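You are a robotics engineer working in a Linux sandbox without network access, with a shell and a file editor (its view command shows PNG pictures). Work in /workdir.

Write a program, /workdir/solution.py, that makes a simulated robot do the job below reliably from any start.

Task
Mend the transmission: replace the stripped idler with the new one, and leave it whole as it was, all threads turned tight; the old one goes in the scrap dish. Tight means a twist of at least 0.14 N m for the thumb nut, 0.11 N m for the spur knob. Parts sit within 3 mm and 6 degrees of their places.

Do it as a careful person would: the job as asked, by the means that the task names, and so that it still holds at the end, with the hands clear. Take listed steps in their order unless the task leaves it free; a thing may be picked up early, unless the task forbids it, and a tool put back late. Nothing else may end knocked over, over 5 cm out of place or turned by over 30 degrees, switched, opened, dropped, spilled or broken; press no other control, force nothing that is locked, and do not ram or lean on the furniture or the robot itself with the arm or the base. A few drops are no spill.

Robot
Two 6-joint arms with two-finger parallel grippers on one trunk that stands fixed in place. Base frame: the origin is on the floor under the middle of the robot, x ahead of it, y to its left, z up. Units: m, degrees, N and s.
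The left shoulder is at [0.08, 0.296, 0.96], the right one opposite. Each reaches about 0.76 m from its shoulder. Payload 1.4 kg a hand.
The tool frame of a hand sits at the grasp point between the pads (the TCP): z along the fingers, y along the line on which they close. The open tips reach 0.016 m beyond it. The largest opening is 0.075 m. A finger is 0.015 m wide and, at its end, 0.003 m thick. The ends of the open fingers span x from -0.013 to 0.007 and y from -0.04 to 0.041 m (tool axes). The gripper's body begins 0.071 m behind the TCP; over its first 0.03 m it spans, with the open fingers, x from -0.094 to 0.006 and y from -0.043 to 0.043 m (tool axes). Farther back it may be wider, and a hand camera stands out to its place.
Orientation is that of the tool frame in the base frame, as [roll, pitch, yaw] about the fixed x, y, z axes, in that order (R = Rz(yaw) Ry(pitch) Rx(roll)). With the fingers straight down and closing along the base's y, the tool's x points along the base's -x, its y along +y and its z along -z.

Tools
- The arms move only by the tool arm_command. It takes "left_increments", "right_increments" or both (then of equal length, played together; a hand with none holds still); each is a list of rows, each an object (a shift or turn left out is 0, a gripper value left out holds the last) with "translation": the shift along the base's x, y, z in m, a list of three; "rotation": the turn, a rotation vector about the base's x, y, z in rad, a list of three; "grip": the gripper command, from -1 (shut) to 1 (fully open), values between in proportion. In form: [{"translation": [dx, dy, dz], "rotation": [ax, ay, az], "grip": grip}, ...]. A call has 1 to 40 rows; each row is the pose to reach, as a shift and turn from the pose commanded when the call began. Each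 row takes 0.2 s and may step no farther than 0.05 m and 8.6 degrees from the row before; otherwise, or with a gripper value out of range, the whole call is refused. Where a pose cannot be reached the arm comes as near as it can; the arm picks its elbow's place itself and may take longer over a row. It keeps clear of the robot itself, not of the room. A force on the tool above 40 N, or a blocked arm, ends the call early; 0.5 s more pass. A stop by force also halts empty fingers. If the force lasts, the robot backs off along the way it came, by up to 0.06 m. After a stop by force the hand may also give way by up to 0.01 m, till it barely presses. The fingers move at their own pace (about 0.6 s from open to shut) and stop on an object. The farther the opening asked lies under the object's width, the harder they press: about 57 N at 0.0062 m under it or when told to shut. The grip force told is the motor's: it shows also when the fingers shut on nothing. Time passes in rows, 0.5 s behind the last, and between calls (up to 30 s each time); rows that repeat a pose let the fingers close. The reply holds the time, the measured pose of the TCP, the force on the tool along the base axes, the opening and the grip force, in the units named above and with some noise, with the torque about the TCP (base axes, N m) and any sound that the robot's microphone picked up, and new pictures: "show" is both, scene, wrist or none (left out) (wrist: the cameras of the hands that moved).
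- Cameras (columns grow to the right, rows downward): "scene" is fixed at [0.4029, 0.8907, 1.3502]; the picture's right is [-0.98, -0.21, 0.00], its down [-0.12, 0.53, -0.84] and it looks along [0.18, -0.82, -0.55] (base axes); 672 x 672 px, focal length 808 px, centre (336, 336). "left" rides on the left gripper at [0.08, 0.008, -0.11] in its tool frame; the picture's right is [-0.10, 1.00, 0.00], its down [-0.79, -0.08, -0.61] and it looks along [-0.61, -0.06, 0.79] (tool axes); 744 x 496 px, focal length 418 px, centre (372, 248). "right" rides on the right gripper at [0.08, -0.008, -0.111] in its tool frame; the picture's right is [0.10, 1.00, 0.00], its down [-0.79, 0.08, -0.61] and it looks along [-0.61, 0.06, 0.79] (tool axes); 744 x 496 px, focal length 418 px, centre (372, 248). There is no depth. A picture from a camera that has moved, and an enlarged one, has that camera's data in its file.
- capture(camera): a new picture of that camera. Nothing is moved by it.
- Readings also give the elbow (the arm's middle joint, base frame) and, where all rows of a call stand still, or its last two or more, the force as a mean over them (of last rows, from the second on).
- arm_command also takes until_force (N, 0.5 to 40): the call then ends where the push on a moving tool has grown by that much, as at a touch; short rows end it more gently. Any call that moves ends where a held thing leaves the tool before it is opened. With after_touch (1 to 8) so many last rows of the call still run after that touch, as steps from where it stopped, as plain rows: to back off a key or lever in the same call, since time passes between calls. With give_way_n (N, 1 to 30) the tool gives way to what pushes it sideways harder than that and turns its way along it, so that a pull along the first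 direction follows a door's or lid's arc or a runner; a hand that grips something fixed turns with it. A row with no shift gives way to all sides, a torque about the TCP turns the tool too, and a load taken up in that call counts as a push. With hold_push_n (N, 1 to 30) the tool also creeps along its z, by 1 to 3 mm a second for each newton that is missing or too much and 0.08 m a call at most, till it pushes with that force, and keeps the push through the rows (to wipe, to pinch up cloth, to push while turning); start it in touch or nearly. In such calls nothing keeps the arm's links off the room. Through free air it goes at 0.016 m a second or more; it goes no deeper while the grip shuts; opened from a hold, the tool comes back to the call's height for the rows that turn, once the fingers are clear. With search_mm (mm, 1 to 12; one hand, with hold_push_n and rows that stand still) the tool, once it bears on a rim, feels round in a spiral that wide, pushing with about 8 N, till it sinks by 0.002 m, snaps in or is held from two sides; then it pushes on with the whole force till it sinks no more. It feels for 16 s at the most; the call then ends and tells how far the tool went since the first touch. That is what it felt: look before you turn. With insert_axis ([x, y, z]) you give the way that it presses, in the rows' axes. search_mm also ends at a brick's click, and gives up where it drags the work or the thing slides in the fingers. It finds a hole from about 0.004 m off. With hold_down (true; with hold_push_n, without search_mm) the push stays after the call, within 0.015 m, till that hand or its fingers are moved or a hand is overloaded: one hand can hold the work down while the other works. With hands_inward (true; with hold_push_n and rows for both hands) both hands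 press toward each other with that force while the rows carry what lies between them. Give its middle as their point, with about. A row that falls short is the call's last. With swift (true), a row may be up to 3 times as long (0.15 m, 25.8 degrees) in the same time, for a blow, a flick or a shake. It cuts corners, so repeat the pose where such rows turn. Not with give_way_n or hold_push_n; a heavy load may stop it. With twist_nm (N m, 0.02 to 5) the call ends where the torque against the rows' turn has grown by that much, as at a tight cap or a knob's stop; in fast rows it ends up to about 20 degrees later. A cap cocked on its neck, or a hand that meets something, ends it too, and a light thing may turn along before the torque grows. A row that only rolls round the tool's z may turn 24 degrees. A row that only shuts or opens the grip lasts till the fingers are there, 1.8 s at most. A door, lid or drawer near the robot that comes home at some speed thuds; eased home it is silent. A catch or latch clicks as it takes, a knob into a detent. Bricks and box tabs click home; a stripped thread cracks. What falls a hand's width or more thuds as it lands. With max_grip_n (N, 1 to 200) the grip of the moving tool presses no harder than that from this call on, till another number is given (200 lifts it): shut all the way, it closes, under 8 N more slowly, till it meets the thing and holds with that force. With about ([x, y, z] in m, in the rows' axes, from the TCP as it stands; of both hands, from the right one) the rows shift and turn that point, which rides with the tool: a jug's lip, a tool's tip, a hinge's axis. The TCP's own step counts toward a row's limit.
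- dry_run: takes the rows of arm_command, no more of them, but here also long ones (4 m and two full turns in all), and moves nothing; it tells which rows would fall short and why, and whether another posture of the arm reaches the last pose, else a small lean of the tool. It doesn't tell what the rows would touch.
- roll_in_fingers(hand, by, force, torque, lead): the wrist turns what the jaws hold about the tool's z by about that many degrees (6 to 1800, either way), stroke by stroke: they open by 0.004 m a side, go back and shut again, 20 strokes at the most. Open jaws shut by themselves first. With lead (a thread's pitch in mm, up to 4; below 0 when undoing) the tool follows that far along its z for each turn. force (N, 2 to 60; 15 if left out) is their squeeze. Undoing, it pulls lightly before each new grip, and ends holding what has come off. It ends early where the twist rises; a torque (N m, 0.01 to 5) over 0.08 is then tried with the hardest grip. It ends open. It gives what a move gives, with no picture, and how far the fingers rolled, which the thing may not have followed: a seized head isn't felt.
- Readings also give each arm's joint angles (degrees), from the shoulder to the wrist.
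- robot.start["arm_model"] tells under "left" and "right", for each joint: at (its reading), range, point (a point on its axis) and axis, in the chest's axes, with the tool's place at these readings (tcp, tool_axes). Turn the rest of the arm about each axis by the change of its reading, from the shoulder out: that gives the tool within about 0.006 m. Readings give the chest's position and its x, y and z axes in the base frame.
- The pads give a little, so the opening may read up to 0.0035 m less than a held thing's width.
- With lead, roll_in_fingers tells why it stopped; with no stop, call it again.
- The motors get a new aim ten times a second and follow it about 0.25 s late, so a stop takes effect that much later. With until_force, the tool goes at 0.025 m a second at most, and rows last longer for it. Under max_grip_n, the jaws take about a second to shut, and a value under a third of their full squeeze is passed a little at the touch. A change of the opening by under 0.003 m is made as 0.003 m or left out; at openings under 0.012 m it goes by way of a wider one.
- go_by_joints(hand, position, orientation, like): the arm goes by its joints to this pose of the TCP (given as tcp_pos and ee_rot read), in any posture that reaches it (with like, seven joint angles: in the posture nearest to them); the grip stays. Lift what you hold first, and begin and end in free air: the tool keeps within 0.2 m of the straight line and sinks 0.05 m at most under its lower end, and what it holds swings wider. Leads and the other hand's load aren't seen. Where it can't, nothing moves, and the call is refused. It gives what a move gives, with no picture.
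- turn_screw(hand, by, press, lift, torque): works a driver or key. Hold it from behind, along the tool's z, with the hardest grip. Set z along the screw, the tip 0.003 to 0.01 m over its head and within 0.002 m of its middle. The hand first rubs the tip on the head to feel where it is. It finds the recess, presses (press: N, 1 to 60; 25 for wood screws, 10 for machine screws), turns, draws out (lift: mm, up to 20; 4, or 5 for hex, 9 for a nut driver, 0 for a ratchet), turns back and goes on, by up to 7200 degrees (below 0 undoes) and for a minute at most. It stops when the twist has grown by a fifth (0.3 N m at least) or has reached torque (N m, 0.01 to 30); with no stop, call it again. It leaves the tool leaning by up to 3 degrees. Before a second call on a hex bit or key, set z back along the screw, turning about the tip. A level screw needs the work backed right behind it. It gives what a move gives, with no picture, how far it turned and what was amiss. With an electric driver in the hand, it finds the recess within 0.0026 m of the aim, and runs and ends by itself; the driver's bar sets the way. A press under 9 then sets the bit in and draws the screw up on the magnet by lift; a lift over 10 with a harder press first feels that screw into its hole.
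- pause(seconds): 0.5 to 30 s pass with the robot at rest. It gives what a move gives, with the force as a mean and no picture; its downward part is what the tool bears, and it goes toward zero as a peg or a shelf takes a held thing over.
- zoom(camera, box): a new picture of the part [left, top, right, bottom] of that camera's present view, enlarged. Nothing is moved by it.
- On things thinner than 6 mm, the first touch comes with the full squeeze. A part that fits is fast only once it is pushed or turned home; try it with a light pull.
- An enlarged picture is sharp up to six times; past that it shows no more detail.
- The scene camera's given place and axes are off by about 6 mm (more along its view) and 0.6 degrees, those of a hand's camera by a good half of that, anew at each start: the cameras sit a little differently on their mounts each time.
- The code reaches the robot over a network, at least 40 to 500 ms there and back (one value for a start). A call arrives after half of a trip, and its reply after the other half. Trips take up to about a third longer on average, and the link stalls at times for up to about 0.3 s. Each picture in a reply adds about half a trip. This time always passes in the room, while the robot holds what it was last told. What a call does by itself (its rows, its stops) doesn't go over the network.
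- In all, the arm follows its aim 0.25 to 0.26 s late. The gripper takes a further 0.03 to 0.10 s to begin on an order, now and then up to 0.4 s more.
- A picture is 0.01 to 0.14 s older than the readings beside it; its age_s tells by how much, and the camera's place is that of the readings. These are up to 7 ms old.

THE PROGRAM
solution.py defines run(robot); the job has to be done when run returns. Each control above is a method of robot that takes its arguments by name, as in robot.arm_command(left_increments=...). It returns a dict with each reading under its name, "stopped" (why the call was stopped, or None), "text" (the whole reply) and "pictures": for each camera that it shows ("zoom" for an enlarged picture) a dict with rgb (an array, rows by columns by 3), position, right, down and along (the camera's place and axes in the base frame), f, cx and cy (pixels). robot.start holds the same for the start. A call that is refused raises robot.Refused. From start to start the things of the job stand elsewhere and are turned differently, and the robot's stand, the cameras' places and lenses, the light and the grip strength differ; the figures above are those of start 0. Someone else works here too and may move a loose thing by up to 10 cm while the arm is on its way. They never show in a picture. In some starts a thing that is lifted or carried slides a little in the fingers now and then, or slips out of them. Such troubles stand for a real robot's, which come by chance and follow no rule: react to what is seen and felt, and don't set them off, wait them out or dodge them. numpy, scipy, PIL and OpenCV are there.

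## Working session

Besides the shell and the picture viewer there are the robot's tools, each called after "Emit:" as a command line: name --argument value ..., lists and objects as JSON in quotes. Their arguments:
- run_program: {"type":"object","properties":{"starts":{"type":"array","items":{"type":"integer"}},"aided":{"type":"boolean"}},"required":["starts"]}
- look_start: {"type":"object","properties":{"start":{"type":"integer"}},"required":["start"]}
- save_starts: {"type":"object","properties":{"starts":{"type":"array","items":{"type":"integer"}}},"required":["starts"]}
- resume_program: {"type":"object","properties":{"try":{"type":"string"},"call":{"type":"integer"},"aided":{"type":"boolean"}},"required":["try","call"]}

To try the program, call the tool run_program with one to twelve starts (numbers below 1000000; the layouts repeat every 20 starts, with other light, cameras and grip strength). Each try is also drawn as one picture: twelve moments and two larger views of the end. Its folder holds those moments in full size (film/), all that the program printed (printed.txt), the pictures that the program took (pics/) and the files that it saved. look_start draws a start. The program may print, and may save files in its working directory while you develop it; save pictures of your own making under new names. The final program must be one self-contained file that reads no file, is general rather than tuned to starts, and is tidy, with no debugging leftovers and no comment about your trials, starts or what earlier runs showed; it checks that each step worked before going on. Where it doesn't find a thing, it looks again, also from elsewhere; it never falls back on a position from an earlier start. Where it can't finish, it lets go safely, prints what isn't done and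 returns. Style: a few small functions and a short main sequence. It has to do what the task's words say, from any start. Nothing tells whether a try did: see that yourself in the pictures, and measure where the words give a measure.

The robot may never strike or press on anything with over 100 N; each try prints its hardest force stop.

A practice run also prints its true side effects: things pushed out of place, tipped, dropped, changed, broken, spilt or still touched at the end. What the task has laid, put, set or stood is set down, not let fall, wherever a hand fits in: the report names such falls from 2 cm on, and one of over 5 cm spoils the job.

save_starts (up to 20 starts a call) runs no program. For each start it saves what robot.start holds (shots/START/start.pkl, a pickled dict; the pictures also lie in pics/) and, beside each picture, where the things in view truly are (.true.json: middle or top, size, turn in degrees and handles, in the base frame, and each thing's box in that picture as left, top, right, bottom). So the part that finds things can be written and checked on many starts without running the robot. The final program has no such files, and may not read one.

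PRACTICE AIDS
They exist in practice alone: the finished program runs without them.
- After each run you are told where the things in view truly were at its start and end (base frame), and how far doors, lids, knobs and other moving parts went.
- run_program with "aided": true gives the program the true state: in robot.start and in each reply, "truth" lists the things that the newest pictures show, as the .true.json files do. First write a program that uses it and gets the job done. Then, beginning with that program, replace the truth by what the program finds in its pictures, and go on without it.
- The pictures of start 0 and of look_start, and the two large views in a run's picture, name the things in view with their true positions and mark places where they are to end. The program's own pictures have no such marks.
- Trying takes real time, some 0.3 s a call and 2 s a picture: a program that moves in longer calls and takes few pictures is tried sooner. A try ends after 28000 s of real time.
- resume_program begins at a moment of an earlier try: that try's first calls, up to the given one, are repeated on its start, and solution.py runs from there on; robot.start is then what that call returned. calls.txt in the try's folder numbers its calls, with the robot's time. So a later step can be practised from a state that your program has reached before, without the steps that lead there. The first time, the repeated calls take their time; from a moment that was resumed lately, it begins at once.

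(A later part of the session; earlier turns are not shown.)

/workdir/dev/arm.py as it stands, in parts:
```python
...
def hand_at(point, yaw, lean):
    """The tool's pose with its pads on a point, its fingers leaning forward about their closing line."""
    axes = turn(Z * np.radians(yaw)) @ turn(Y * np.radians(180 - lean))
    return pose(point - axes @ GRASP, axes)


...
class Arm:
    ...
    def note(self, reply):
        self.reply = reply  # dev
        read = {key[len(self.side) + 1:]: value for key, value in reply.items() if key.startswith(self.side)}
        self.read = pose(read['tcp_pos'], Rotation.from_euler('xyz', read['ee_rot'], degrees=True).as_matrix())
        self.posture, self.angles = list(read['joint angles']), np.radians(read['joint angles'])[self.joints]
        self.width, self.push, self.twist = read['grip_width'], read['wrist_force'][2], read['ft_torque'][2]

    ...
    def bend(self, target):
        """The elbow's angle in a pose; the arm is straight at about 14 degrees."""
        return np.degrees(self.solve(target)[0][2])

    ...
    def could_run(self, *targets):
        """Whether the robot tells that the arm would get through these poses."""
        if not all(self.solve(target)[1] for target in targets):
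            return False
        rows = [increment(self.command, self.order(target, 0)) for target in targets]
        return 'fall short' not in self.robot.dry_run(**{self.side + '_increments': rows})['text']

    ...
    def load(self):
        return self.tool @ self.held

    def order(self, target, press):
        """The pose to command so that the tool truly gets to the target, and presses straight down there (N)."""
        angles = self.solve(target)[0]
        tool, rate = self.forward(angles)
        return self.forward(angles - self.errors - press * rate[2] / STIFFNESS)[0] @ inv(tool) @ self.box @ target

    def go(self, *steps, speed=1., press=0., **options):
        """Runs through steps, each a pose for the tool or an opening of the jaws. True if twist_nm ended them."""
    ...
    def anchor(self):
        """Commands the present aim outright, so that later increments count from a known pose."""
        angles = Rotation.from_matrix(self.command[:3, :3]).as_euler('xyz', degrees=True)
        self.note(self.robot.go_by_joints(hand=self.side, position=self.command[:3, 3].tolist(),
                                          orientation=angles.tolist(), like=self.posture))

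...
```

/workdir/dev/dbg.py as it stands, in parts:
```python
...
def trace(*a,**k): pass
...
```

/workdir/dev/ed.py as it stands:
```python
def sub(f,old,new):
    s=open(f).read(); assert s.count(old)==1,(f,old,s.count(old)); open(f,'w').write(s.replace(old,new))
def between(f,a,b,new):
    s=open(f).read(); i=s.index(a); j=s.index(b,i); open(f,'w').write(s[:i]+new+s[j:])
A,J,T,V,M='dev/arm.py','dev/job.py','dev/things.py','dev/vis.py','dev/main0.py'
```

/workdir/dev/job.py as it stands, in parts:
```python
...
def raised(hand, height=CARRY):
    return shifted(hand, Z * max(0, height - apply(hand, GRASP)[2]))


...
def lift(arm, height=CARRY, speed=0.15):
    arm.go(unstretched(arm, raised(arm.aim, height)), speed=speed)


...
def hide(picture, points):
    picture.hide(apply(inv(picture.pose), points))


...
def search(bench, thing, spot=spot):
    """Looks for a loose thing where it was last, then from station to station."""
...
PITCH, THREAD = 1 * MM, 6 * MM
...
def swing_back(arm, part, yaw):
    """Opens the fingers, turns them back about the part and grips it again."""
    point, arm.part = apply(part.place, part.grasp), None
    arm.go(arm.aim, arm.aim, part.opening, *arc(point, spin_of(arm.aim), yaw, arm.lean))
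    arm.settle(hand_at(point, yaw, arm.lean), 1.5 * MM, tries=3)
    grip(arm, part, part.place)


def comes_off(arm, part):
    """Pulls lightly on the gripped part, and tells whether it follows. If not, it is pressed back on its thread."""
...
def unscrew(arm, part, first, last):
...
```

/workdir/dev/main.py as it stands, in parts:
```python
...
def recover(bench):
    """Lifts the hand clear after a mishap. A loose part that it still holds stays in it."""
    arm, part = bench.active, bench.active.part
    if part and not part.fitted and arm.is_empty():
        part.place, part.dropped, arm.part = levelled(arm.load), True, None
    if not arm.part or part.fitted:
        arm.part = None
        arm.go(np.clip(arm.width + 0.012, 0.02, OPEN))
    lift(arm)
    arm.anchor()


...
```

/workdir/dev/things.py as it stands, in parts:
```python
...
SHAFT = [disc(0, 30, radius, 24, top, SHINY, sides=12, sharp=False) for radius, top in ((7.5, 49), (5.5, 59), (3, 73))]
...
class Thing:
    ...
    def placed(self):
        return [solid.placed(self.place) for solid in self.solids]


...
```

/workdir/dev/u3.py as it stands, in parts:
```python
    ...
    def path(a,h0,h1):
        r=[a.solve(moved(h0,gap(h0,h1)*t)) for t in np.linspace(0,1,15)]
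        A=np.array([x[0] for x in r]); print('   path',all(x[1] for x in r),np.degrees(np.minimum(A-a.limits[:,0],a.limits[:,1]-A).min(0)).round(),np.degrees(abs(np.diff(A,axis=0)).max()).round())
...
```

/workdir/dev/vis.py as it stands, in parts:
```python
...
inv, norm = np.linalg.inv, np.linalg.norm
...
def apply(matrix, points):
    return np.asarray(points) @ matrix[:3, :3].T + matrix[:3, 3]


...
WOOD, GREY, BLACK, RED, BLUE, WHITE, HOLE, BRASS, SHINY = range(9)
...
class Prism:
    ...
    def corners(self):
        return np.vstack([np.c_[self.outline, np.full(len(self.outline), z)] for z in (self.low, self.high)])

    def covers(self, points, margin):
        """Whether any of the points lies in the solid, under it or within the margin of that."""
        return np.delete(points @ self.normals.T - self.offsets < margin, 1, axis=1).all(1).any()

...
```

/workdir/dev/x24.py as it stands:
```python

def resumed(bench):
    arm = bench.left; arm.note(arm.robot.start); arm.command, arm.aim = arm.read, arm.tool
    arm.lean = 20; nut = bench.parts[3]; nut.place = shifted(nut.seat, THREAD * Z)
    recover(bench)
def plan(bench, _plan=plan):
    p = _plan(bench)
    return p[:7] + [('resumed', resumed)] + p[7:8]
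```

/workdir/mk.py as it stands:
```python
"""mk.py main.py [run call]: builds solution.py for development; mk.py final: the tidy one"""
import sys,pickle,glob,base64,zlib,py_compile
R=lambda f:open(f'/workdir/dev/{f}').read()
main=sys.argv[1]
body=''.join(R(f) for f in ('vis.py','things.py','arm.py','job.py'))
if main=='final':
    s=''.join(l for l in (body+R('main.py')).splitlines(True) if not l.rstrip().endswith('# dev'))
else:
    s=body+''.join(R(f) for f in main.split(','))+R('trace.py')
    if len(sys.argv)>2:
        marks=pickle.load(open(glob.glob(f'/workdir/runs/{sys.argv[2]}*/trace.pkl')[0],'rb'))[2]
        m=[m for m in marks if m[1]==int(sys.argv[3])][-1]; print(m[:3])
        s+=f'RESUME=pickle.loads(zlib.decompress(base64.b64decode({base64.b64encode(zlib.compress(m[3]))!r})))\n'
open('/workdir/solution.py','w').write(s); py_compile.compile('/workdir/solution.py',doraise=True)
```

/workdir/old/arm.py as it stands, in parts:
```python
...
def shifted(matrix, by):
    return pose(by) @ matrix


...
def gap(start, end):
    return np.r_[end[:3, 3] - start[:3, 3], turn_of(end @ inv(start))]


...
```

```bash
cd /workdir && ls runs/080_start172/pics | grep png | tr '\n' ' ' | cut -c300-1200; python3 - <<'E'
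import pickle,numpy as np
TR,log,marks=pickle.load(open('/workdir/runs/080_start172/trace.pkl','rb'))
for n,name,k,o in log:
    if 302<=n<=335 and 'left_tcp_pos' in o:
        r=k.get('left_increments',[{}])
        print(n,name,len(r),np.round(np.array(r[-1].get('translation',[0]*3))*1e3,1),np.round(np.degrees(r[-1].get('rotation',[0]*3)),1),o['left_tcp_pos'],o['left_ee_rot'],o['left_wrist_force'],o['left_joint angles'],o['left_elbow'])
E
python3 - <<'E'
import pickle
s=pickle.load(open(__import__('glob').glob('/workdir/shots/*/start.pkl')[0],'rb'))
print(s['arm_model']['left']['range'])
E
```

```text
 353_left.png 355_left.png 357_left.png 359_left.png 361_left.png 363_left.png 365_left.png 368_right.png 369_right.png 370_scene.png 375_right.png 376_zoom.png 377_zoom.png 378_zoom.png 380_right.png 381_zoom.png 382_zoom.png 383_zoom.png 386_zoom.png 396_left.png 397_scene.png 402_left.png 403_zoom.png 404_zoom.png 405_zoom.png 407_zoom.png 433_left.png 435_left.png 436_scene.png 439_left.png 440_scene.png 443_left.png 444_scene.png 447_left.png 448_scene.png 451_left.png 452_scene.png 454_left.png 455_scene.png 458_left.png 459_scene.png 462_left.png 463_scene.png 466_left.png 467_scene.png 470_left.png 471_scene.png 474_left.png 475_scene.png 478_left.png 479_scene.png 
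303 arm_command 12 [  66.3 -247.5 -135.3] [  2.3 -33.1  21. ] [0.3527, -0.0024, 0.8061] [-169.8, 39.5, -151.1] [-0.4, -0.5, 1.9] [55.1, 31.3, 0.0, 110.2, 20.8, 127.2, 74.3] [0.1501, 0.171, 1.1862]
305 arm_command 1 [  2.4   0.4 -23.1] [ 0. -0. -0.] [0.3564, -0.0052, 0.7871] [-168.8, 39.8, -150.4] [-3.2, 2.8, 3.0] [54.9, 34.3, 0.0, 111.0, 16.1, 127.3, 74.1] [0.1571, 0.1621, 1.1783]
306 arm_command 1 [-1.8  2.6 -4.2] [ 0.5  0.4 -0.1] [0.3562, -0.0054, 0.7868] [-168.6, 39.7, -150.3] [0.2, -1.5, 3.9] [54.9, 34.3, 0.0, 111.1, 15.9, 127.3, 74.2] [0.1571, 0.1621, 1.1783]
307 arm_command 1 [-1.6  2.7 -4. ] [ 0.6  0.4 -0. ] [0.3565, -0.0052, 0.7863] [-168.5, 39.9, -150.2] [-0.9, -1.6, 5.8] [55.0, 34.3, 0.0, 111.3, 15.5, 127.4, 74.2] [0.1571, 0.1621, 1.1783]
308 arm_command 1 [-1.8  2.6 -3.8] [ 0.6  0.5 -0.1] [0.3567, -0.0051, 0.7856] [-168.4, 40.1, -150.1] [-2.0, 2.2, 6.5] [55.0, 34.5, 0.0, 111.4, 15.3, 127.7, 74.2] [0.157, 0.1611, 1.1781]
309 arm_command 1 [-1.9  2.6 -3.4] [ 0.6  0.6 -0.1] [0.3574, -0.005, 0.7853] [-168.3, 40.4, -150.3] [-2.8, 0.8, 7.8] [55.0, 34.5, 0.0, 111.6, 14.7, 127.8, 73.8] [0.157, 0.1611, 1.1781]
310 arm_command 1 [-2.3  2.5 -3.2] [0.5 0.8 0.1] [0.3573, -0.0053, 0.7853] [-168.3, 40.3, -150.1] [-0.8, -1.3, 7.8] [55.0, 34.6, 0.0, 111.4, 15.0, 127.8, 74.0] [0.157, 0.1611, 1.1769]
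311 arm_command 1 [-2.3  2.7 -3.2] [ 0.6  0.7 -0. ] [0.357, -0.0052, 0.7846] [-168.4, 40.4, -150.1] [-3.5, 3.8, 10.3] [55.1, 34.7, 0.0, 111.4, 14.9, 128.0, 74.2] [0.1569, 0.16, 1.1771]
312 arm_command 1 [-2.1  2.6 -2.8] [ 0.5  0.8 -0.1] [0.3571, -0.0053, 0.7844] [-168.7, 40.4, -150.4] [-1.2, -0.7, 10.5] [55.1, 34.8, 0.0, 111.1, 15.3, 127.9, 74.0] [0.1579, 0.1599, 1.1772]
313 arm_command 1 [-2.2  2.7 -2.7] [ 0.4  0.7 -0. ] [0.3573, -0.0054, 0.7844] [-168.5, 40.3, -150.4] [-0.7, -5.0, 10.0] [55.0, 34.8, 0.0, 111.3, 15.0, 127.8, 73.9] [0.1579, 0.1599, 1.1772]
314 arm_command 1 [-2.3  2.8 -2.7] [0.5 0.7 0.1] [0.3569, -0.0045, 0.7836] [-168.7, 40.2, -150.1] [-3.1, 2.8, 11.3] [55.0, 34.8, 0.0, 111.3, 15.3, 127.8, 74.3] [0.1579, 0.1599, 1.1772]
315 arm_command 1 [-2.1  2.2 -2.3] [ 0.4  0.6 -0.2] [0.3571, -0.005, 0.7834] [-168.7, 40.1, -150.2] [-2.2, 1.0, 10.4] [55.0, 34.9, 0.0, 111.3, 15.2, 127.7, 74.2] [0.1579, 0.1599, 1.1772]
316 arm_command 1 [-2.2  2.6 -2.1] [ 0.5  0.6 -0.1] [0.3565, -0.0043, 0.7827] [-168.8, 39.9, -150.5] [-4.5, 2.7, 12.7] [54.9, 34.9, 0.0, 111.4, 15.0, 127.4, 73.9] [0.1579, 0.1599, 1.1772]
317 arm_command 1 [-1.9  2.2 -1.8] [ 0.5  0.4 -0. ] [0.3567, -0.0043, 0.7829] [-168.7, 40.1, -150.5] [-2.0, -0.3, 12.2] [54.9, 34.8, 0.0, 111.5, 14.9, 127.6, 73.9] [0.1579, 0.1599, 1.1772]
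318 arm_command 3 [  0.   -0.  -13.1] [-0.  0. -0.] [0.3588, -0.006, 0.7813] [-168.6, 40.4, -150.3] [-5.4, 2.7, 19.8] [54.9, 35.5, 0.0, 111.0, 14.6, 127.8, 73.9] [0.1599, 0.158, 1.175]
319 arm_command 1 [-3.1  3.1 -0.3] [ 0.4  0.7 -0. ] [0.3586, -0.0057, 0.7813] [-168.6, 40.5, -150.3] [-3.7, -0.3, 17.6] [55.0, 35.4, 0.0, 111.1, 14.6, 128.0, 73.9] [0.159, 0.1581, 1.1751]
320 arm_command 1 [-3.   2.9 -0.3] [ 0.4  0.8 -0. ] [0.3587, -0.0057, 0.7812] [-168.2, 40.6, -150.0] [-3.0, -1.1, 19.1] [55.0, 35.3, 0.0, 111.4, 14.0, 128.1, 73.9] [0.159, 0.1589, 1.1747]
321 arm_command 1 [-3.1  2.9 -0.3] [ 0.5  0.9 -0.1] [0.3585, -0.0049, 0.7809] [-168.5, 40.6, -150.3] [-2.2, -2.0, 17.0] [55.0, 35.3, 0.0, 111.4, 14.2, 128.0, 73.8] [0.159, 0.1589, 1.1747]
322 arm_command 1 [-3.   2.5 -0.3] [0.4 0.8 0. ] [0.3583, -0.0052, 0.7811] [-168.2, 40.5, -150.1] [-0.3, -2.7, 16.3] [55.0, 35.2, 0.0, 111.6, 13.9, 127.9, 73.9] [0.159, 0.159, 1.1761]
323 arm_command 1 [-2.9  2.7 -0.4] [ 0.5  0.9 -0. ] [0.3584, -0.005, 0.7807] [-168.3, 40.3, -150.1] [-1.4, -0.6, 17.2] [54.9, 35.2, 0.0, 111.6, 14.0, 127.8, 73.8] [0.159, 0.159, 1.1761]
324 arm_command 1 [-2.9  2.5 -0.3] [ 0.6  0.7 -0. ] [0.3583, -0.0049, 0.7806] [-168.6, 40.0, -150.3] [-1.0, -0.6, 15.8] [54.8, 35.3, 0.0, 111.3, 14.5, 127.5, 73.8] [0.16, 0.159, 1.1749]
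325 arm_command 1 [-2.9  2.5 -0.3] [ 0.5  0.5 -0. ] [0.3581, -0.0049, 0.7806] [-168.5, 40.0, -150.1] [-0.4, -1.6, 15.8] [54.8, 35.3, 0.0, 111.3, 14.6, 127.5, 74.1] [0.1587, 0.1591, 1.1747]
326 arm_command 1 [-2.7  2.5 -0.3] [ 0.6  0.6 -0.1] [0.3576, -0.0047, 0.7805] [-168.5, 39.8, -150.0] [0.1, -2.3, 16.3] [54.7, 35.3, 0.0, 111.4, 14.6, 127.3, 74.2] [0.1601, 0.1591, 1.1761]
327 arm_command 2 [ 0.  -0.  -7.1] [-0.  0. -0.] [0.3579, -0.0047, 0.7797] [-168.5, 39.8, -149.9] [-2.1, -1.0, 19.7] [54.7, 35.4, 0.0, 111.4, 14.5, 127.3, 74.2] [0.1601, 0.1589, 1.175]
328 arm_command 2 [-0.1  0.1 42.3] [ 0. -0.  0.] [0.3577, -0.0024, 0.7809] [-168.9, 39.7, -150.0] [0.6, -2.2, 13.8] [54.5, 35.1, 0.0, 111.4, 15.1, 127.3, 74.3] [0.16, 0.16, 1.1761]
330 pause 1 [0. 0. 0.] [0. 0. 0.] [0.3381, 0.024, 0.7588] [-177.7, 37.5, -155.5] [-0.5, -0.4, 9.6] [54.1, 36.6, 0.0, 113.2, 18.7, 126.0, 74.1] [0.1641, 0.1562, 1.1721]
333 arm_command 1 [0. 0. 0.] [ 0. -0. -0.] [0.3365, 0.0291, 0.7592] [-179.6, 37.8, -156.7] [-0.5, 0.4, 12.0] [54.1, 36.6, 0.0, 113.1, 20.2, 126.6, 73.9] [0.1641, 0.1562, 1.1721]
334 arm_command 13 [-0.2  0.3 77.5] [-0.  0.  0.] [0.3365, 0.0291, 0.7593] [-179.6, 37.8, -156.7] [0.1, -0.1, 10.5] [54.1, 36.6, 0.0, 113.1, 20.2, 126.6, 73.9] [0.1641, 0.1562, 1.1721]
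[[-148.0, 173.0], [-88.0, 118.0], [0.0, 0.0], [2.0, 175.0], [-88.0, 88.0], [2.0, 178.0], [-118.0, 118.0]]
```

View /workdir/runs/080_start172/film.png

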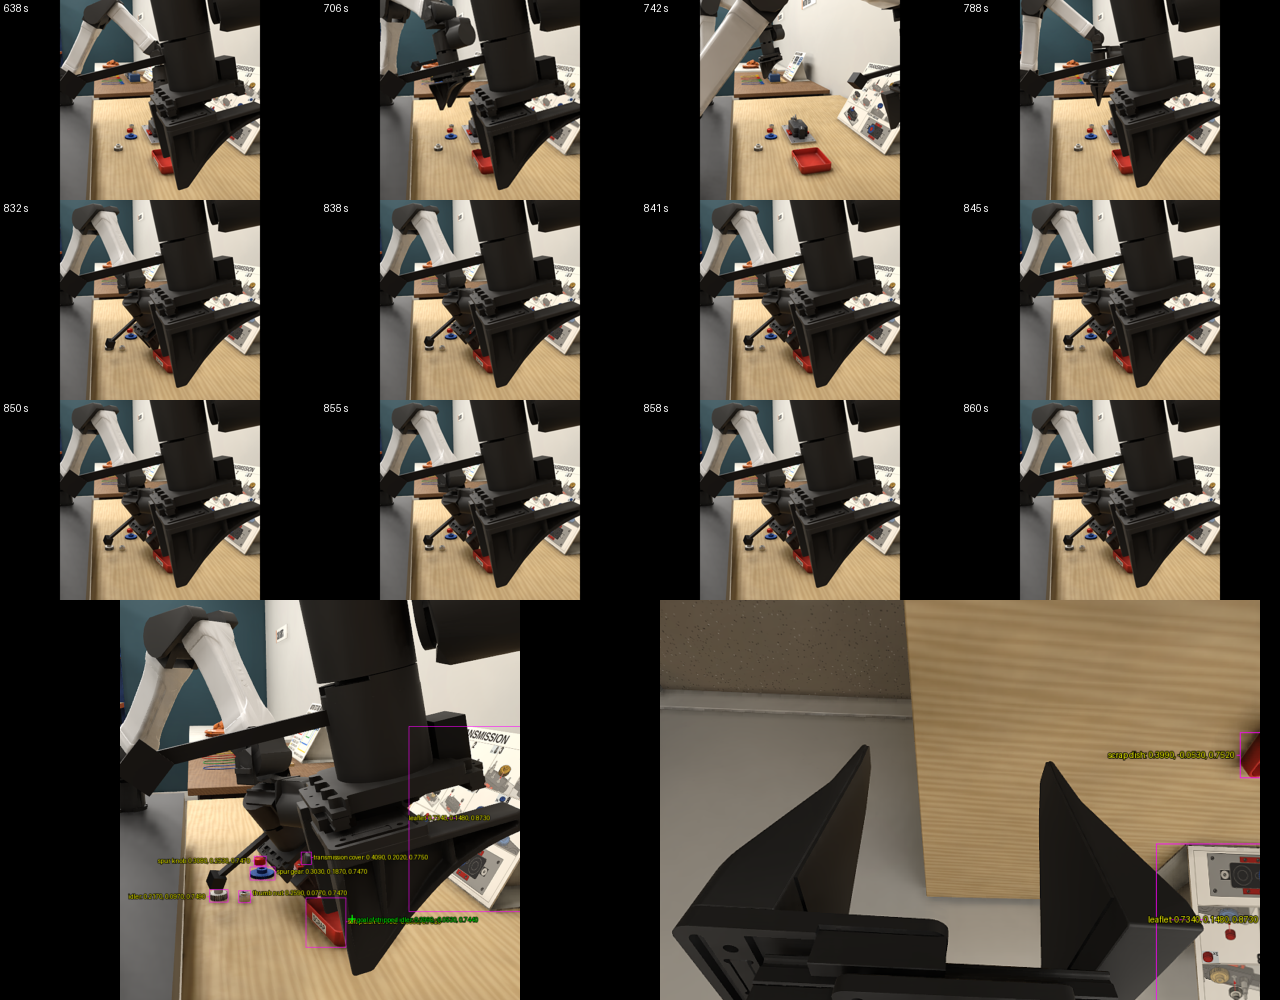

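```bash
cd /workdir && cat runs/0[5-7]*/log.txt | grep -E "\] (grip|above|over|settled|hover)" | python3 -c "
import sys,re,numpy as np
v=[]
for l in sys.stdin:
    m=re.search(r'lag \[(.*?)\]',l)
    if m: v.append((np.linalg.norm([float(x) for x in m[1].split()]),l[:150]))
print(len(v),np.percentile([x[0] for x in v],[50,90,99,99.9,100]))
for x in sorted(v)[-8:]: print(x)
"; grep -n "def settle" -A12 dev/arm.py; grep -n "def close_in" -A16 dev/job.py; grep -n "def best_turn" -A18 dev/job.py; grep -n "def hide_lookalikes" -A6 dev/job.py; grep -n "say(" dev/job.py | cut -c1-110
```

```text
3360 [ 1.91049732  3.46713135  5.32418024  8.78923929 50.65441738]
(np.float64(7.856844150166147), '[516] grip cover | r t1112 pads [  43.3 -149.7  244.9] lag [-1.1 -5.6 -5.4] -0.5 F [-2.2 -3.2 -0.2] Tz 0.13 w 19.6 sq 53.1\n')
(np.float64(8.287943049997388), '[404] grip cover | r t906 pads [  97.1 -129.6  236.9] lag [ 1.2 -6.5 -5. ] -1.0 F [-2.1 -1.8 -0.5] Tz 0.07 w 19.5 sq 50.6\n')
(np.float64(8.34805366537614), '[328] grip cover | r t786 pads [ 142.3 -191.7  233.2] lag [ 0.8 -6.4 -5.3] -1.0 F [-2.7 -2.8  0.2] Tz 0.09 w 19.6 sq 53.8\n')
(np.float64(8.718371407550839), '[642] grip spur gear | l t1294 pads [-104.1  109.6   13.1] lag [ 7.9 -2.4  2.8] 0.6 F [ 1.3 -0.4  1.1] Tz -0.02 w 16.3 sq 52.4\n')
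(np.float64(8.8289297199604), '[384] grip cover | r t862 pads [  48.3 -159.9  245.3] lag [ 0.3 -6.9 -5.5] -1.4 F [-2.8 -2.5 -0.1] Tz 0.03 w 19.6 sq 52.7\n')
(np.float64(9.360021367496978), '[325] grip cover | r t734 pads [  42.  -157.9  245.5] lag [ 0.  -7.5 -5.6] -1.0 F [-1.1 -4.2  0.7] Tz 0.17 w 19.6 sq 52.7\n')
(np.float64(36.13931377323039), '[836] grip cover | l t1293 pads [-7.4 -1.1 42.5] lag [-6.4 -2.2 35.5] 1.6 F [-4.4  0.8  9.9] Tz 0.02 w 0.8 sq 2.1\n')
(np.float64(50.654417378941396), '[811] grip cover | l t1270 pads [-1.4 -1.6 45.9] lag [ 3.7 -4.7 50.3] 1.5 F [ 1.6  2.1 13.7] Tz -0.02 w 0.0 sq 44.1\n')
160:    def settle(self, target, within=MM, tries=12, axes=(1, 1, 0.6)):
161-        """Nudges the aim until the tool is at the target despite sag and friction."""
162-        for _ in range(tries):
163-            miss = gap(self.tool, target) * (*axes, 1, 1, 1)
164-            if norm(miss * np.repeat([1, 0.04], 3)) < within:
165-                break
166-            self.go(moved(self.aim, 0.55 * gap(self.tool, target) * (*np.sign(axes), 1, 1, 1)))
167-
168-    def shoot(self, around, radius):
169-        if around is None:
170-            return Picture(self.robot.capture(camera=self.side)['pictures'][self.side])
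171-        point = apply(inv(self.tool @ self.lens), around)
172-        half = self.size * np.clip(self.f * radius / point[2] / self.size[1], 1 / 12, 1 / 2)
345:def close_in(arm, hand, on_face=False):
346-    """Lowers the open fingers about a part, on a gear until their tips rest on its face."""
347-    above = shifted(hand, 0.013 * Z)
348-    arm.go(above)
349-    arm.settle(above, 1.3 * MM)
350-    arm.go(shifted(arm.aim, -0.013 * Z), speed=0.15)
351-    arm.settle(hand, tries=8, axes=(1, 1, 0 if on_face else 0.6))
352-    if on_face:
353-        arm.go(shifted(arm.aim, -7 * MM * Z), speed=0.1)
354-        ease(arm)
355-
356-
357-def grip(arm, part, place):
358-    """Shuts the fingers on a part that stands at this place."""
359-    arm.go(SHUT, max_grip_n=50)
360-    say('grip', part.name, arm=arm)  # dev
361-    if abs(arm.width - part.width) > 2.5 * MM:
549:def best_turn(bench, part, opening):
550-    """An arm, a yaw and a lean to take the part with, and the lean that then has it nearest to upright or level."""
551-    def badness(plan):
552-        yaw, lean, then = plan
553-        held = inv(body_grip(part, yaw, lean)) @ part.place
554-        askew, strain = abs(held[1, 2]) * norm(held[1, :2]), abs(lean - 20) + abs(then - 20) + abs(yaw) / 3
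555-        return abs(tilt_of(body_grip(part, yaw, then) @ held) - 180 * is_capsized(part)) + 100 * askew + 0.1 * strain
556-    yaws = [(spin_of(part.place) + side) % 360 - 180 for side in (90, 270)] if part.oblong else range(-120, 121, 10)
557-    plans = [min(product([yaw], [lean], ALL_LEANS), key=badness) for yaw in yaws for lean in ALL_LEANS]
558-    solids = bench.solids(part, bench.dish)
559-    for slack, (yaw, lean, then), arm in product((0, 0.008, 0.025), sorted(plans, key=badness), bench.arms):
560-        hand = body_grip(part, yaw, lean)
561-        if is_clear(arm, shifted(hand, slack * Z), opening, solids) and can_work(arm, hand):
562-            return arm, yaw, lean, then
563-    raise Mishap(f'the {part.name} is out of reach')
564-
565-
566-def cradle(arm, part, held):
567-    """Notes a part that sits anyhow in the fingers as held by what it would stand on. Gives its pose on that foot."""
106:def hide_lookalikes(bench, picture, thing):
107-    for other in (*bench.parts, bench.dish):
108-        if other is not thing and other.colour == thing.colour and other.place is not None:
109-            hide(picture, apply(other.place, other.corners))
110-
111-
112-def hide_held(arm, picture, corners, margin):
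136:    say('load before', arm.load[:3, 3] * 1e3, err(arm, arm.part, arm.load))  # dev
139:    say('load after', round(share * 100), arm.load[:3, 3] * 1e3, err(arm, arm.part, arm.load))  # dev
257:                say('found', thing.name, thing.place[:3, 3] * 1e3, spin_of(thing.place), tilt_of(thing.pla
360:    say('grip', part.name, arm=arm)  # dev
371:        say('in hand', arm.part.name, gap(arm.load, place) * [1e3, 1e3, 1e3, 57.3, 57.3, 57.3], err(arm, a
373:    else: say('MISHAP? not made out in hand', arm.part.name)  # dev
396:    say('pick', part.name, arm.side, arm.lean, spin_of(hand))  # dev
401:    say('seen', part.name, gap(part.place, place) * [1e3, 1e3, 1e3, 57.3, 57.3, 57.3], err(arm, part, plac
424:    say('down', arm.part.name, arm.load[:3, 3] * 1e3, np.array(heights) * 1e3, arm=arm)  # dev
444:        say('park', part.name, GRID[cell] * 1e3, yaw, room(bench)[cell] * 1e3)  # dev
518:    say('fits', *[f'{apply(f[0], part.middle) * 1e3} {tilt_of(f[0]):.0f} {f[1]:.0f};' for f in sorted(fits
533:    say('hollow', 100 * lightness(cover.inside) / lightness(cover.ears))  # dev
584:    say('across', share, gap(place, seen) * [1e3, 1e3, 1e3, 57.3, 57.3, 57.3], err(giver, part, seen))  # 
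626:    say('turn over', part.name, arm.side, yaw, lean, arm.lean)  # dev
632:    say('close up', apply(part.place, part.middle) * 1e3, tilt_of(part.place), [round(f[1]) for f in fits]
635:    say('body grip', arm=arm)  # dev
681:            say('height', part.name, height * 1e3, (place[:3, 3] - part.seat[:3, 3]) * 1e3)  # dev
684:    say('height: not seen', part.name)  # dev
693:    say('take hold', part.name, arm.lean, yaws)  # dev
728:        say('pull', (arm.load - part.place)[2, 3] * 1e3, arm=arm)  # dev
732:        say('back', (arm.load - part.place)[2, 3] * 1e3, arm=arm)  # dev
791:    say('dish', share, gap(dish.place, place)[:3] * 1e3)  # dev
818:        say('  feel', k, stuck, before * 1e3, arm.load[:3, 3] * 1e3, height * 1e3, arm=arm)  # dev
867:        say('stroke', stops, spin_of(arm.tool), part.place[2, 3] * 1e3, arm=arm)  # dev
```

```bash
cd /workdir && cat > solution.py <<'E'
def run(robot):
    for t in [(0,0,.006),(0,0,.03),(.006,0,0),(.02,0,0),(.006,0,.006),(.02,0,.02),(.01,0,.03),(0,.02,.02),(0,-.02,.02),(-.02,0,.02),(0,0,-.01)]:
        print(t,robot.dry_run(left_increments=[{'translation':list(t)}])['text'][:200].replace('\n',' '))
    for r in [(0,.1,0),(0,-.1,0),(0,0,.1),(0,0,-.1)]:
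        print('rot',r,robot.dry_run(left_increments=[{'translation':[0,0,.02],'rotation':list(r)}])['text'][:200].replace('\n',' '))
E
cat runs/080_start172/calls.txt | sed -n '1,2p;130,140p'; wc -l runs/080_start172/calls.txt
```

```text
1 3.7 s arm_command
2 5.6 s arm_command
130 284.5 s arm_command
131 288.7 s arm_command
132 293.7 s arm_command
133 295.0 s arm_command
134 299.1 s arm_command
135 303.9 s arm_command
136 305.3 s arm_command
137 309.4 s arm_command
138 314.6 s arm_command
139 315.9 s arm_command
140 320.1 s arm_command
429 runs/080_start172/calls.txt
```

Emit:
resume_program --try "080_start172" --call 388

```text
start 172: the program ran to its end; ended at 838 s after 15 calls; force stops 0; side effects: none; picture: runs/081_start172/film.png
truly, at the start (base frame, m): idler middle [0.247, 0.083, 0.749], turned -60.0 degrees; transmission cover middle [0.41, 0.202, 0.775], turned -90.0 degrees; spur gear middle [0.41, 0.232, 0.796], turned -90.0 degrees; thumb nut middle [0.41, 0.272, 0.793], turned -90.0 degrees; thumb nut middle [0.41, 0.132, 0.793], turned -90.0 degrees; spur knob middle [0.41, 0.232, 0.81], turned -90.0 degrees; gear scrap top [0.389, -0.059, 0.744], turned -88.0 degrees; scrap dish middle [0.389, -0.059, 0.752], turned -88.0 degrees
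truly, at the end (base frame, m): idler middle [0.217, 0.097, 0.749], turned -54.0 degrees; transmission cover middle [0.409, 0.202, 0.775], turned -90.0 degrees; spur gear middle [0.303, 0.187, 0.747], turned -75.0 degrees; thumb nut middle [0.32, 0.297, 0.747], turned 43.0 degrees; thumb nut middle [0.259, 0.077, 0.747], turned 38.0 degrees; spur knob middle [0.308, 0.253, 0.747], turned 165.0 degrees; gear scrap top [0.399, -0.053, 0.744], turned -80.0 degrees; scrap dish middle [0.399, -0.053, 0.752], turned -80.0 degrees; leaflet middle [0.734, 0.148, 0.873], turned -91.0 degrees
(0, 0, 0.006) left hand would fall short: row 1 (row 1: the arm would meet the robot's body; short by 0.006 m and 0.0 degrees; no clear posture reaches the last pose from here; it does with the tool turned by [-12.
(0, 0, 0.03) left hand would fall short: row 1 (row 1: the arm would meet the robot's body; short by 0.031 m and 0.0 degrees; no clear posture reaches the last pose from here; it does with the tool turned by [-12.
(0.006, 0, 0) every row is in reach
(0.02, 0, 0) every row is in reach
(0.006, 0, 0.006) every row is in reach
(0.02, 0, 0.02) every row is in reach
(0.01, 0, 0.03) every row is in reach
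(0, 0.02, 0.02) left hand would fall short: row 1 (row 1: the arm would meet the robot's body; short by 0.029 m and 0.0 degrees; no clear posture reaches the last pose from here; it does with the tool turned by [-12.
(0, -0.02, 0.02) left hand would fall short: row 1 (row 1: the arm would meet the robot's body; short by 0.029 m and 0.0 degrees; no clear posture reaches the last pose from here; it does with the tool turned by [-12.
(-0.02, 0, 0.02) left hand would fall short: row 1 (row 1: the arm would meet the robot's body; short by 0.029 m and 0.0 degrees; no clear posture reaches the last pose from here; it does with the tool turned by [-11.
(0, 0, -0.01) every row is in reach
rot (0, 0.1, 0) left hand would fall short: row 1 (row 1: the arm would meet the robot's body; short by 0.021 m and 6.0 degrees; another posture of the arm reaches the last pose)
rot (0, -0.1, 0) left hand would fall short: row 1 (row 1: the arm would meet the robot's body; short by 0.021 m and 6.0 degrees; no clear posture reaches the last pose from here; it does with the tool turned by [-6.0
rot (0, 0, 0.1) left hand would fall short: row 1 (row 1: the arm would meet the robot's body; short by 0.021 m and 6.0 degrees; another posture of the arm reaches the last pose)
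rot (0, 0, -0.1) left hand would fall short: row 1 (row 1: the arm would meet the robot's body; short by 0.021 m and 6.0 degrees; no clear posture reaches the last pose from here; it does with the tool turned by [-12.
```

```bash
cd /workdir && cat > /tmp/e.py <<'E'
import sys; sys.path.insert(0,'dev')
from ed import *
sub(A,'''        """Nudges the aim until the tool is at the target despite sag and friction."""''','''        """Nudges the aim until the tool is at the target despite sag and friction, but not far past what holds it up."""'''.replace(', but not far past what holds it up',', but no farther than these explain'))
sub(A,'''            if norm(miss * np.repeat([1, 0.04], 3)) < within:''','''            if norm(miss * np.repeat([1, 0.04], 3)) < within or norm(gap(self.aim, target)[:3]) > 0.016:''')
sub(J,'''    solids = bench.solids(part, bench.dish)
''','''    in_dish = bench.dish.placed()[0].covers(apply(part.place, [part.middle]), 0)
    solids = bench.solids(part, bench.dish if in_dish else None)
''')
sub(J,'''            hide(picture, apply(other.place, other.corners))
''','''            hide(picture, apply(other.place, other.corners))
    if thing.colour == WHITE:
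        hide(picture, np.vstack([solid.corners() for solid in SHAFT]))
''')
sub('dev/main.py','''    lift(arm)
    arm.anchor()''','''    if arm.bend(arm.aim) > 60 and not arm.could_run(raised(arm.aim)):  # the trunk is in the way
        arm.go(shifted(raised(arm.aim), 0.04 * X), speed=0.15)
    lift(arm)
    arm.anchor()''')
E
python3 /tmp/e.py; python3 mk.py main.py,x24.py 074 200; grep -n 'Nudges' dev/arm.py | awk '{print length($0), $0}'
```

```text
('step 7', 200, 7)
125 161:        """Nudges the aim until the tool is at the target despite sag and friction, but no farther than these explain."""
```

Emit:
resume_program --try "073_start172" --call 254 --aided true

```text
start 172: the program ran to its end; ended at 906 s after 171 calls; force stops 0; side effects: none; picture: runs/082_start172/film.png
truly, at the start (base frame, m): idler middle [0.247, 0.083, 0.749], turned -60.0 degrees; transmission cover middle [0.41, 0.202, 0.775], turned -90.0 degrees; spur gear middle [0.41, 0.232, 0.796], turned -90.0 degrees; thumb nut middle [0.41, 0.272, 0.793], turned -90.0 degrees; thumb nut middle [0.41, 0.132, 0.793], turned -90.0 degrees; spur knob middle [0.41, 0.232, 0.81], turned -90.0 degrees; gear scrap top [0.389, -0.059, 0.744], turned -88.0 degrees; scrap dish middle [0.389, -0.059, 0.752], turned -88.0 degrees
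truly, at the end (base frame, m): top gear middle [0.41, 0.232, 0.78], turned -89.0 degrees; idler middle [0.247, 0.083, 0.749], turned -60.0 degrees; transmission cover middle [0.41, 0.202, 0.775], turned -90.0 degrees; spur gear middle [0.303, 0.187, 0.747], turned -75.0 degrees; thumb nut middle [0.32, 0.297, 0.747], turned 43.0 degrees; thumb nut middle [0.262, 0.251, 0.747], turned 143.0 degrees; spur knob middle [0.308, 0.253, 0.747], turned 165.0 degrees
[216] MISHAP the fingers missed the right thumb nut 
[266] MISHAP the right thumb nut was not found 
[301] MISHAP? not made out in hand right thumb nut
[329] MISHAP? not made out in hand right thumb nut
```

```bash
cd /workdir && grep -vE "^\[[0-9]+\] #|truth" runs/082_start172/log.txt | cut -c1-220
```

```text
[200] == step 7
[204] == step 8
[204] take hold right thumb nut 20 [-90, -75, -60, -45, -30, -15, 0, 15, 30, 45]
[211] height: not seen right thumb nut
[216] grip right thumb nut | l t665 pads [  1.  -70.2  64.3] lag [ 1.4 -0.2  3.7] 0.4 F [-3.4  1.3  0.2] Tz -0.04 w 0.0 sq 27.2
Trouble: the fingers missed the right thumb nut
[216] MISHAP the fingers missed the right thumb nut | l t665 pads [  1.  -70.2  64.3] lag [ 1.4 -0.2  3.7] 0.4 F [-3.4  1.3  0.2] Tz -0.04 w 0.0 sq 27.2
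[222] == recovered
[222] pick right thumb nut left 20 -15.0
[258] swing [ 1.6  0.8 -1. ]
Trouble: the right thumb nut was not found
[266] MISHAP the right thumb nut was not found | r t738 pads [  97.6 -523.9  174.2] lag [-1.1 -1.5  1.4] -0.1 F [-3.4 -0.1 -0.6] Tz 0.04 w 75.0 sq 0.1
[272] == recovered
[277] fits
[283] fits
[288] fits [ -39.7 -181.8    6.3] 179 48; [ -39.8 -181.6    6.4] 179 45; [ -42.6 -182.    11.1] 54 28; [ -42.3 -182.1   10.5] 1 27; [ -42.9 -182.1   11.2] 70 25;
[288] found right thumb nut [ -39.8 -181.7   15.9] -179.6 178.8 err [0.3 0.2 1.4] yaw 50.0 tilt 180
[288] turn over right thumb nut left -70 40 -30
[291] close up [ -42.4 -180.2    9.8] 177.9 [51, 51, 51] err [-2.3  1.8  4.9] yaw 50.0 tilt 180
[298] body grip | l t793 pads [ -43.3 -180.4    9.2] lag [ 0.9 -0.3  0.4] 0.1 F [0.2 0.7 0.6] Tz 0.00 w 18.9 sq 48.4
[301] MISHAP? not made out in hand right thumb nut
[302] park right thumb nut [-150.   50.    0.] 60.0 35.2
[308] down right thumb nut [-150.5   50.2    7.9] [12.5  8.2  7.8  7.4  6.5] | l t808 pads [-149.8   49.3   18.3] lag [-0.3  0.4  3.4] 0.3 F [1.4 1.9 2.2] Tz -0.04 w 18.9 sq 47.5
[316] fits [-148.5   52.8    9.9] 90 41; [-148.6   52.9   10. ] 91 31; [-141.1   52.9   10.6] 83 19; [-148.5   52.8   10. ] 90 19;
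[316] found right thumb nut [-143.8   61.1    9.9] 60.2 89.9 err [ 0.5  0.6 -0.1] yaw 151.0 tilt 90
[316] turn over right thumb nut right 70 40 -30
[319] close up [-148.2   52.5   12.2] 91.9 [36, 32, 36] err [0.9 0.3 2.2] yaw 151.0 tilt 90
[326] body grip | r t840 pads [-148.7   53.2   11.3] lag [-1.2  0.5  1.2] -0.1 F [-0.6 -0.6 -0.4] Tz -0.02 w 18.9 sq 46.7
[329] MISHAP? not made out in hand right thumb nut
[330] park right thumb nut [-135. -280.    0.] 90.0 44.1
[338] down right thumb nut [-136.7 -279.5    1.5] [14.  10.6  6.6  2.9  1.   0.9  0.7] | r t858 pads [-137.4 -280.1   12.3] lag [-1.6  0.6  3.4] -0.3 F [-0.9 -2.1 -0.4] Tz -0.04 w 18.9 sq 46.6
[345] fits [-135.4 -268.3   10.1] 2 44; [-135.7 -268.7   11. ] 4 43; [-135.7 -268.6   10.9] 3 43; [-135.4 -268.5   10.6] 4 43; [-135.4 -268.5   10.5] 4 43;
[345] found right thumb nut [-135.4 -268.7    0.5] -2.2 2.4 err [1.6 2.7 1. ] yaw 157.0 tilt 0
[346] pick right thumb nut left 20 -60.0
[349] seen right thumb nut [ 1.8 -4.3  2.9 -0.7  0.1  0. ] err [ 3.4 -1.9  3.4] yaw 157.0 tilt 0
[355] grip right thumb nut | l t885 pads [-134.6 -273.4   14.3] lag [ 0.6 -0.5  3.2] -0.1 F [ 0.2  1.8 -0.3] Tz -0.14 w 18.6 sq 51.4
[356] == holding right thumb nut
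[358] swing [-0.   1.6 -0.4]
[360] in hand right thumb nut [-0.1 -0.2 -0.2 -0.9  0.3 -0.1] err [ 2.9  1.1 -0. ] yaw 142.0 tilt 1
[361] park right thumb nut [-150.   50.    0.] -75.0 35.2
[368] down right thumb nut [-148.5   49.3    0.5] [14.   9.4  5.3  0.8  0.2 -0.7] | l t900 pads [-148.5   49.5   12.1] lag [ 1.5 -0.6  2.6] 0.1 F [0.5 1.4 4. ] Tz -0.07 w 18.6 sq 51.8
```

```bash
cd /workdir && python3 - <<'E'
import sys; sys.path.insert(0,'dev')
from ed import *
sub(A,'Nudges the aim until the tool is at the target despite sag and friction, but no farther than these explain.','Nudges the aim until the tool is at the target despite sag and friction, or is held up by something.')
E
cat > dev/x25.py <<'E'

def resumed(bench):
    arm = bench.left; arm.note(arm.robot.start)
    arm.lean = 20; nut = bench.parts[3]; nut.place = shifted(nut.seat, THREAD * Z)
    arm.aim = hand_at(apply(nut.place, nut.grasp), 45, 20); arm.command = arm.order(arm.aim, 2)
    arm.part, arm.held = nut, inv(arm.tool) @ nut.place
    if not comes_off(arm, nut):
        swing_back(arm, nut, -90); unscrew(arm, nut, -90, 45)
    nut.fitted = False
    arm.go(raised(arm.aim, nut.post + nut.grasp[2] + 0.01), speed=0.15); lift(arm)
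def plan(bench, _plan=plan):
    p = _plan(bench)
    return p[:7] + [('resumed', resumed)] + p[7:8]
E
python3 mk.py main.py,x25.py 074 200
```

```text
('step 7', 200, 7)
```

Emit:
resume_program --try "073_start172" --call 251 --aided true

```text
start 172: the program ran to its end; ended at 682 s after 23 calls; force stops 0; side effects: none; picture: runs/083_start172/film.png
truly, at the start (base frame, m): idler middle [0.247, 0.083, 0.749], turned -60.0 degrees; transmission cover middle [0.41, 0.202, 0.775], turned -90.0 degrees; spur gear middle [0.41, 0.232, 0.796], turned -90.0 degrees; thumb nut middle [0.41, 0.272, 0.793], turned -90.0 degrees; thumb nut middle [0.41, 0.132, 0.793], turned -90.0 degrees; spur knob middle [0.41, 0.232, 0.81], turned -90.0 degrees; gear scrap top [0.389, -0.059, 0.744], turned -88.0 degrees; scrap dish middle [0.389, -0.059, 0.752], turned -88.0 degrees
truly, at the end (base frame, m): top gear middle [0.41, 0.232, 0.78], turned -89.0 degrees; idler middle [0.247, 0.083, 0.749], turned -60.0 degrees; transmission cover middle [0.41, 0.202, 0.775], turned -90.0 degrees; spur gear middle [0.303, 0.187, 0.747], turned -75.0 degrees; thumb nut middle [0.32, 0.297, 0.747], turned 43.0 degrees; thumb nut middle [0.262, 0.247, 0.747], turned -75.0 degrees; spur knob middle [0.308, 0.253, 0.747], turned 165.0 degrees; gear scrap top [0.389, -0.059, 0.744], turned -88.0 degrees
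```

```bash
cd /workdir && grep -vE "^\[[0-9]+\] #|truth" runs/083_start172/log.txt | cut -c1-220; cat dev/x16.py dev/x17.py; cat dev/x12.py | head -30
```

```text
[200] == step 7
[201] pull 2.7 | l t644 pads [  3.5 -69.8  64.9] lag [ 3.4  0.2 -5.6] 0.2 F [ 1.   2.4 -9.3] Tz 0.02 w 18.3 sq 49.2
[202] back -0.6 | l t645 pads [  2.9 -69.6  61.6] lag [ 2.8  0.4 -0.9] 0.1 F [ 0.9 -0.6  4.9] Tz 0.01 w 18.3 sq 48.7
[207] grip right thumb nut | l t655 pads [  0.8 -69.9  60.9] lag [ 2.4 -3.3 -1.6] -0.2 F [0.7 0.1 0.1] Tz 0.04 w 18.9 sq 48.5
[209] pull 17.9 | l t660 pads [  9.  -76.6  78.8] lag [ 8.7 -6.4  8.2] -0.2 F [ 2.3  0.2 -2. ] Tz -0.07 w 18.9 sq 48.0
[211] == step 8
[211] == holding right thumb nut
[213] in hand right thumb nut [ 0.1 -0.4  0.5 -0.1  0.3 -0.1] err [0.6 1.  0.7] yaw -75.0 tilt 0
[214] park right thumb nut [-150.   50.    0.] -75.0 35.2
[220] down right thumb nut [-149.1   47.2    1.5] [11.1  7.3  2.3  1.4  0.9] | l t676 pads [-149.3   47.7    9.9] lag [ 0.9 -2.9  1.6] -0.2 F [-1.3  0.5  8.1] Tz 0.03 w 18.9 sq 48.0

DATA = []
def views(bench, part, label):
    for arm in bench.arms:
        for off in ((0, 0, 0), (0.05, 0.07, 0), (0.03, -0.08, 0)):
            p = scan_at(bench, arm, part.place[:3, 3] * (1, 1, 0) + off, 0.33)
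            if p is None: continue
            place, share = locate(p, part.solids, [levelled(part.place)], (0.01, 0.3), 0.03, SHINY)
            z = arm.look(apply(place, part.middle), part.radius)
            DATA.append((label, arm.side, share, place, *[dict(png=cv2.imencode('.png', q.rgb[..., ::-1])[1], free=cv2.imencode('.png', q.free)[1], cam=(q.f, q.centre, q.pose)) for q in (p, z)]))
    pickle.dump(DATA, open('data.pkl', 'wb'))

def flip(bench, part):
    views(bench, part, 'up')
    arm = fetch(bench, part, fitters(bench, part))
    part.dropped = True
    lying = cradle(arm, part, roll_over(bench, arm, arm.held))
    park(bench, part, fitters(bench, part))
    part.place = part.place @ lying
    bench.active.robot.capture(camera='scene'); truths(part.name[-3:])
    views(bench, part, 'down')

def restore(bench, part):
    fetch(bench, part, fitters(bench, part)); park(bench, part, fitters(bench, part))
    bench.active.robot.capture(camera='scene'); truths(part.name[-3:])

def nearby(bench, part, x, y):
    point = apply(inv(bench.left.box), (x, y, TABLE)) * (1, 1, 0)
    choices = best_stances(bench, [], part, point, grip_yaws(part) if False else None)
    if not choices: return say('MISHAP? no stance to lay', x, y)
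    arm, lean, hand = choices[0]
    say('lay with', arm.side, lean, spin_of(hand))
    part.place, home = part.place, part.place
    ch = list(stances(bench, [(arm, lean)], part, part.place[:3, 3]))
    if not ch: return say('MISHAP? no stance to fetch', x, y)
    pick(bench, part, [(arm, lean)])
    assert arm.part is part and arm.lean == lean
    travel(arm, shifted(carrying(arm, pose(point), spin_of(hand)), 0.06 * Z))
    set_down(arm, pose(point), spin_of(hand))
    rest(arm); arm.robot.capture(camera='scene'); truths(part.name[-3:])
    part.place = home

def plan(bench, _plan=plan):
    p = _plan(bench); cover, nut = bench.parts[4], bench.parts[2]
    rng = np.random.default_rng(int(bench.left.f * 100))
    return p[:9] + [('flip', flip, cover), ('restore', restore, cover), ('near', nearby, nut, rng.uniform(0.195, 0.225), rng.uniform(0.0, 0.33)), ('restore', restore, nut)]
def attempt(bench, step, *things, tries=3, _attempt=attempt):
    return _attempt(bench, step, *things, tries=min(3, tries))

DATA = []
def views(bench, part, label):
    for arm in bench.arms:
        for off in ((0, 0, 0), (0.05, 0.07, 0), (0.03, -0.08, 0)):
            p = scan_at(bench, arm, part.place[:3, 3] * (1, 1, 0) + off, 0.33)
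            if p is None: continue
            place, share = locate(p, part.solids, [levelled(part.place)], (0.01, 0.3), 0.03, SHINY)
            z = arm.look(apply(place, part.middle), part.radius)
            DATA.append((label, arm.side, share, place, *[dict(png=cv2.imencode('.png', q.rgb[..., ::-1])[1], free=cv2.imencode('.png', q.free)[1], cam=(q.f, q.centre, q.pose)) for q in (p, z)]))
    pickle.dump(DATA, open('data.pkl', 'wb'))

def flip(bench, part):
    arm = fetch(bench, part, fitters(bench, part))
    part.dropped = True
    lying = cradle(arm, part, roll_over(bench, arm, arm.held))
    park(bench, part, fitters(bench, part))
    part.place = part.place @ lying
    bench.active.robot.capture(camera='scene'); truths(part.name[-3:])

def restore(bench, part):
    fetch(bench, part, fitters(bench, part)); park(bench, part, fitters(bench, part))
    bench.active.robot.capture(camera='scene'); truths(part.name[-3:])

def nearby(bench, part, x, y):
    point = apply(inv(bench.left.box), (x, y, TABLE)) * (1, 1, 0)
    choices = best_stances(bench, [], part, point, grip_yaws(part) if False else None)
    if not choices: return say('MISHAP? no stance to lay', x, y)
    arm, lean, hand = choices[0]
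    say('lay with', arm.side, lean, spin_of(hand))
    part.place, home = part.place, part.place
    ch = list(stances(bench, [(arm, lean)], part, part.place[:3, 3]))
    if not ch: return say('MISHAP? no stance to fetch', x, y)
    pick(bench, part, [(arm, lean)])
    assert arm.part is part and arm.lean == lean
    travel(arm, shifted(carrying(arm, pose(point), spin_of(hand)), 0.06 * Z))
    set_down(arm, pose(point), spin_of(hand))
    rest(arm); arm.robot.capture(camera='scene'); truths(part.name[-3:])
    part.place = home

def plan(bench, _plan=plan):
    p = _plan(bench); cover, nut = bench.parts[4], bench.parts[2]
    rng = np.random.default_rng(int(bench.left.f * 100))
    return p[:9] + [('flip', flip, cover), ('restore', restore, cover)] + p[9:]
def attempt(bench, step, *things, tries=3, _attempt=attempt):
    return _attempt(bench, step, *things, tries=min(3, tries))


# ---- dev: gathers pictures of dropped parts
import random
def shot(arm,box=None):
    r=arm.robot.capture(camera=arm.side) if box is None else arm.robot.zoom(camera=arm.side,box=box)
    s=next(iter(r['pictures'].values())); return dict(png=cv2.imencode('.png',s['rgb'])[1],f=s['f'],cx=s['cx'],cy=s['cy'],box=box)
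def state(bench,name):
    checkpoint(bench,name); return SPY[0].marks[-1][3]
def truth_of(bench,part,known):
    s=SPY[0]; key={'new idler':'idler','cover':'transmission cover'}.get(part.name,'thumb nut' if 'nut' in part.name else part.name)
    ts=[dict(t,c=np.array(t['centre'])-s.truth['origin']) for t in s.last if t['name']==key]
    if 'nut' in key:
        o=[p for p in bench.parts if 'nut' in p.name and p is not part][0]
        ts=[t for t in ts if o.place is None or norm(t['c']-apply(o.place,o.middle))>0.012]
    return ts[0] if ts else known
def gather(bench,part,rng,out):
    arm=fetch(bench,part,fitters(bench,part))
    for _ in range(30):
        p=np.array([rng.uniform(-0.09,0.03),rng.uniform(-0.11,0.11),CARRY]); hand=hand_at(p,rng.uniform(-90,30),np.clip(arm.lean+rng.uniform(-20,20)*(not part.oblong),0,40))
        if arm.reaches(hand): break
    travel(arm,hand); at=arm.load; arm.part=None
    arm.go(part.width+0.006,arm.aim,arm.aim,arm.aim,0.02)
    part.place,part.dropped=levelled(at),True
    arm.robot.capture(camera='scene'); t=truth_of(bench,part,None)
    D=dict(part=part.name,views=[])
    for a in sorted(bench.arms,key=lambda a:a is not bench.active):
        if scan_at(bench,a,part.place[:3,3],0.33):
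            t=truth_of(bench,part,t)
            D['views'].append(dict(state=state(bench,'far'),side=a.side,wide=shot(a),tiles=[shot(a,[x,y,x+248,y+165]) for x in (0,248,496) for y in (0,165)])); break
```

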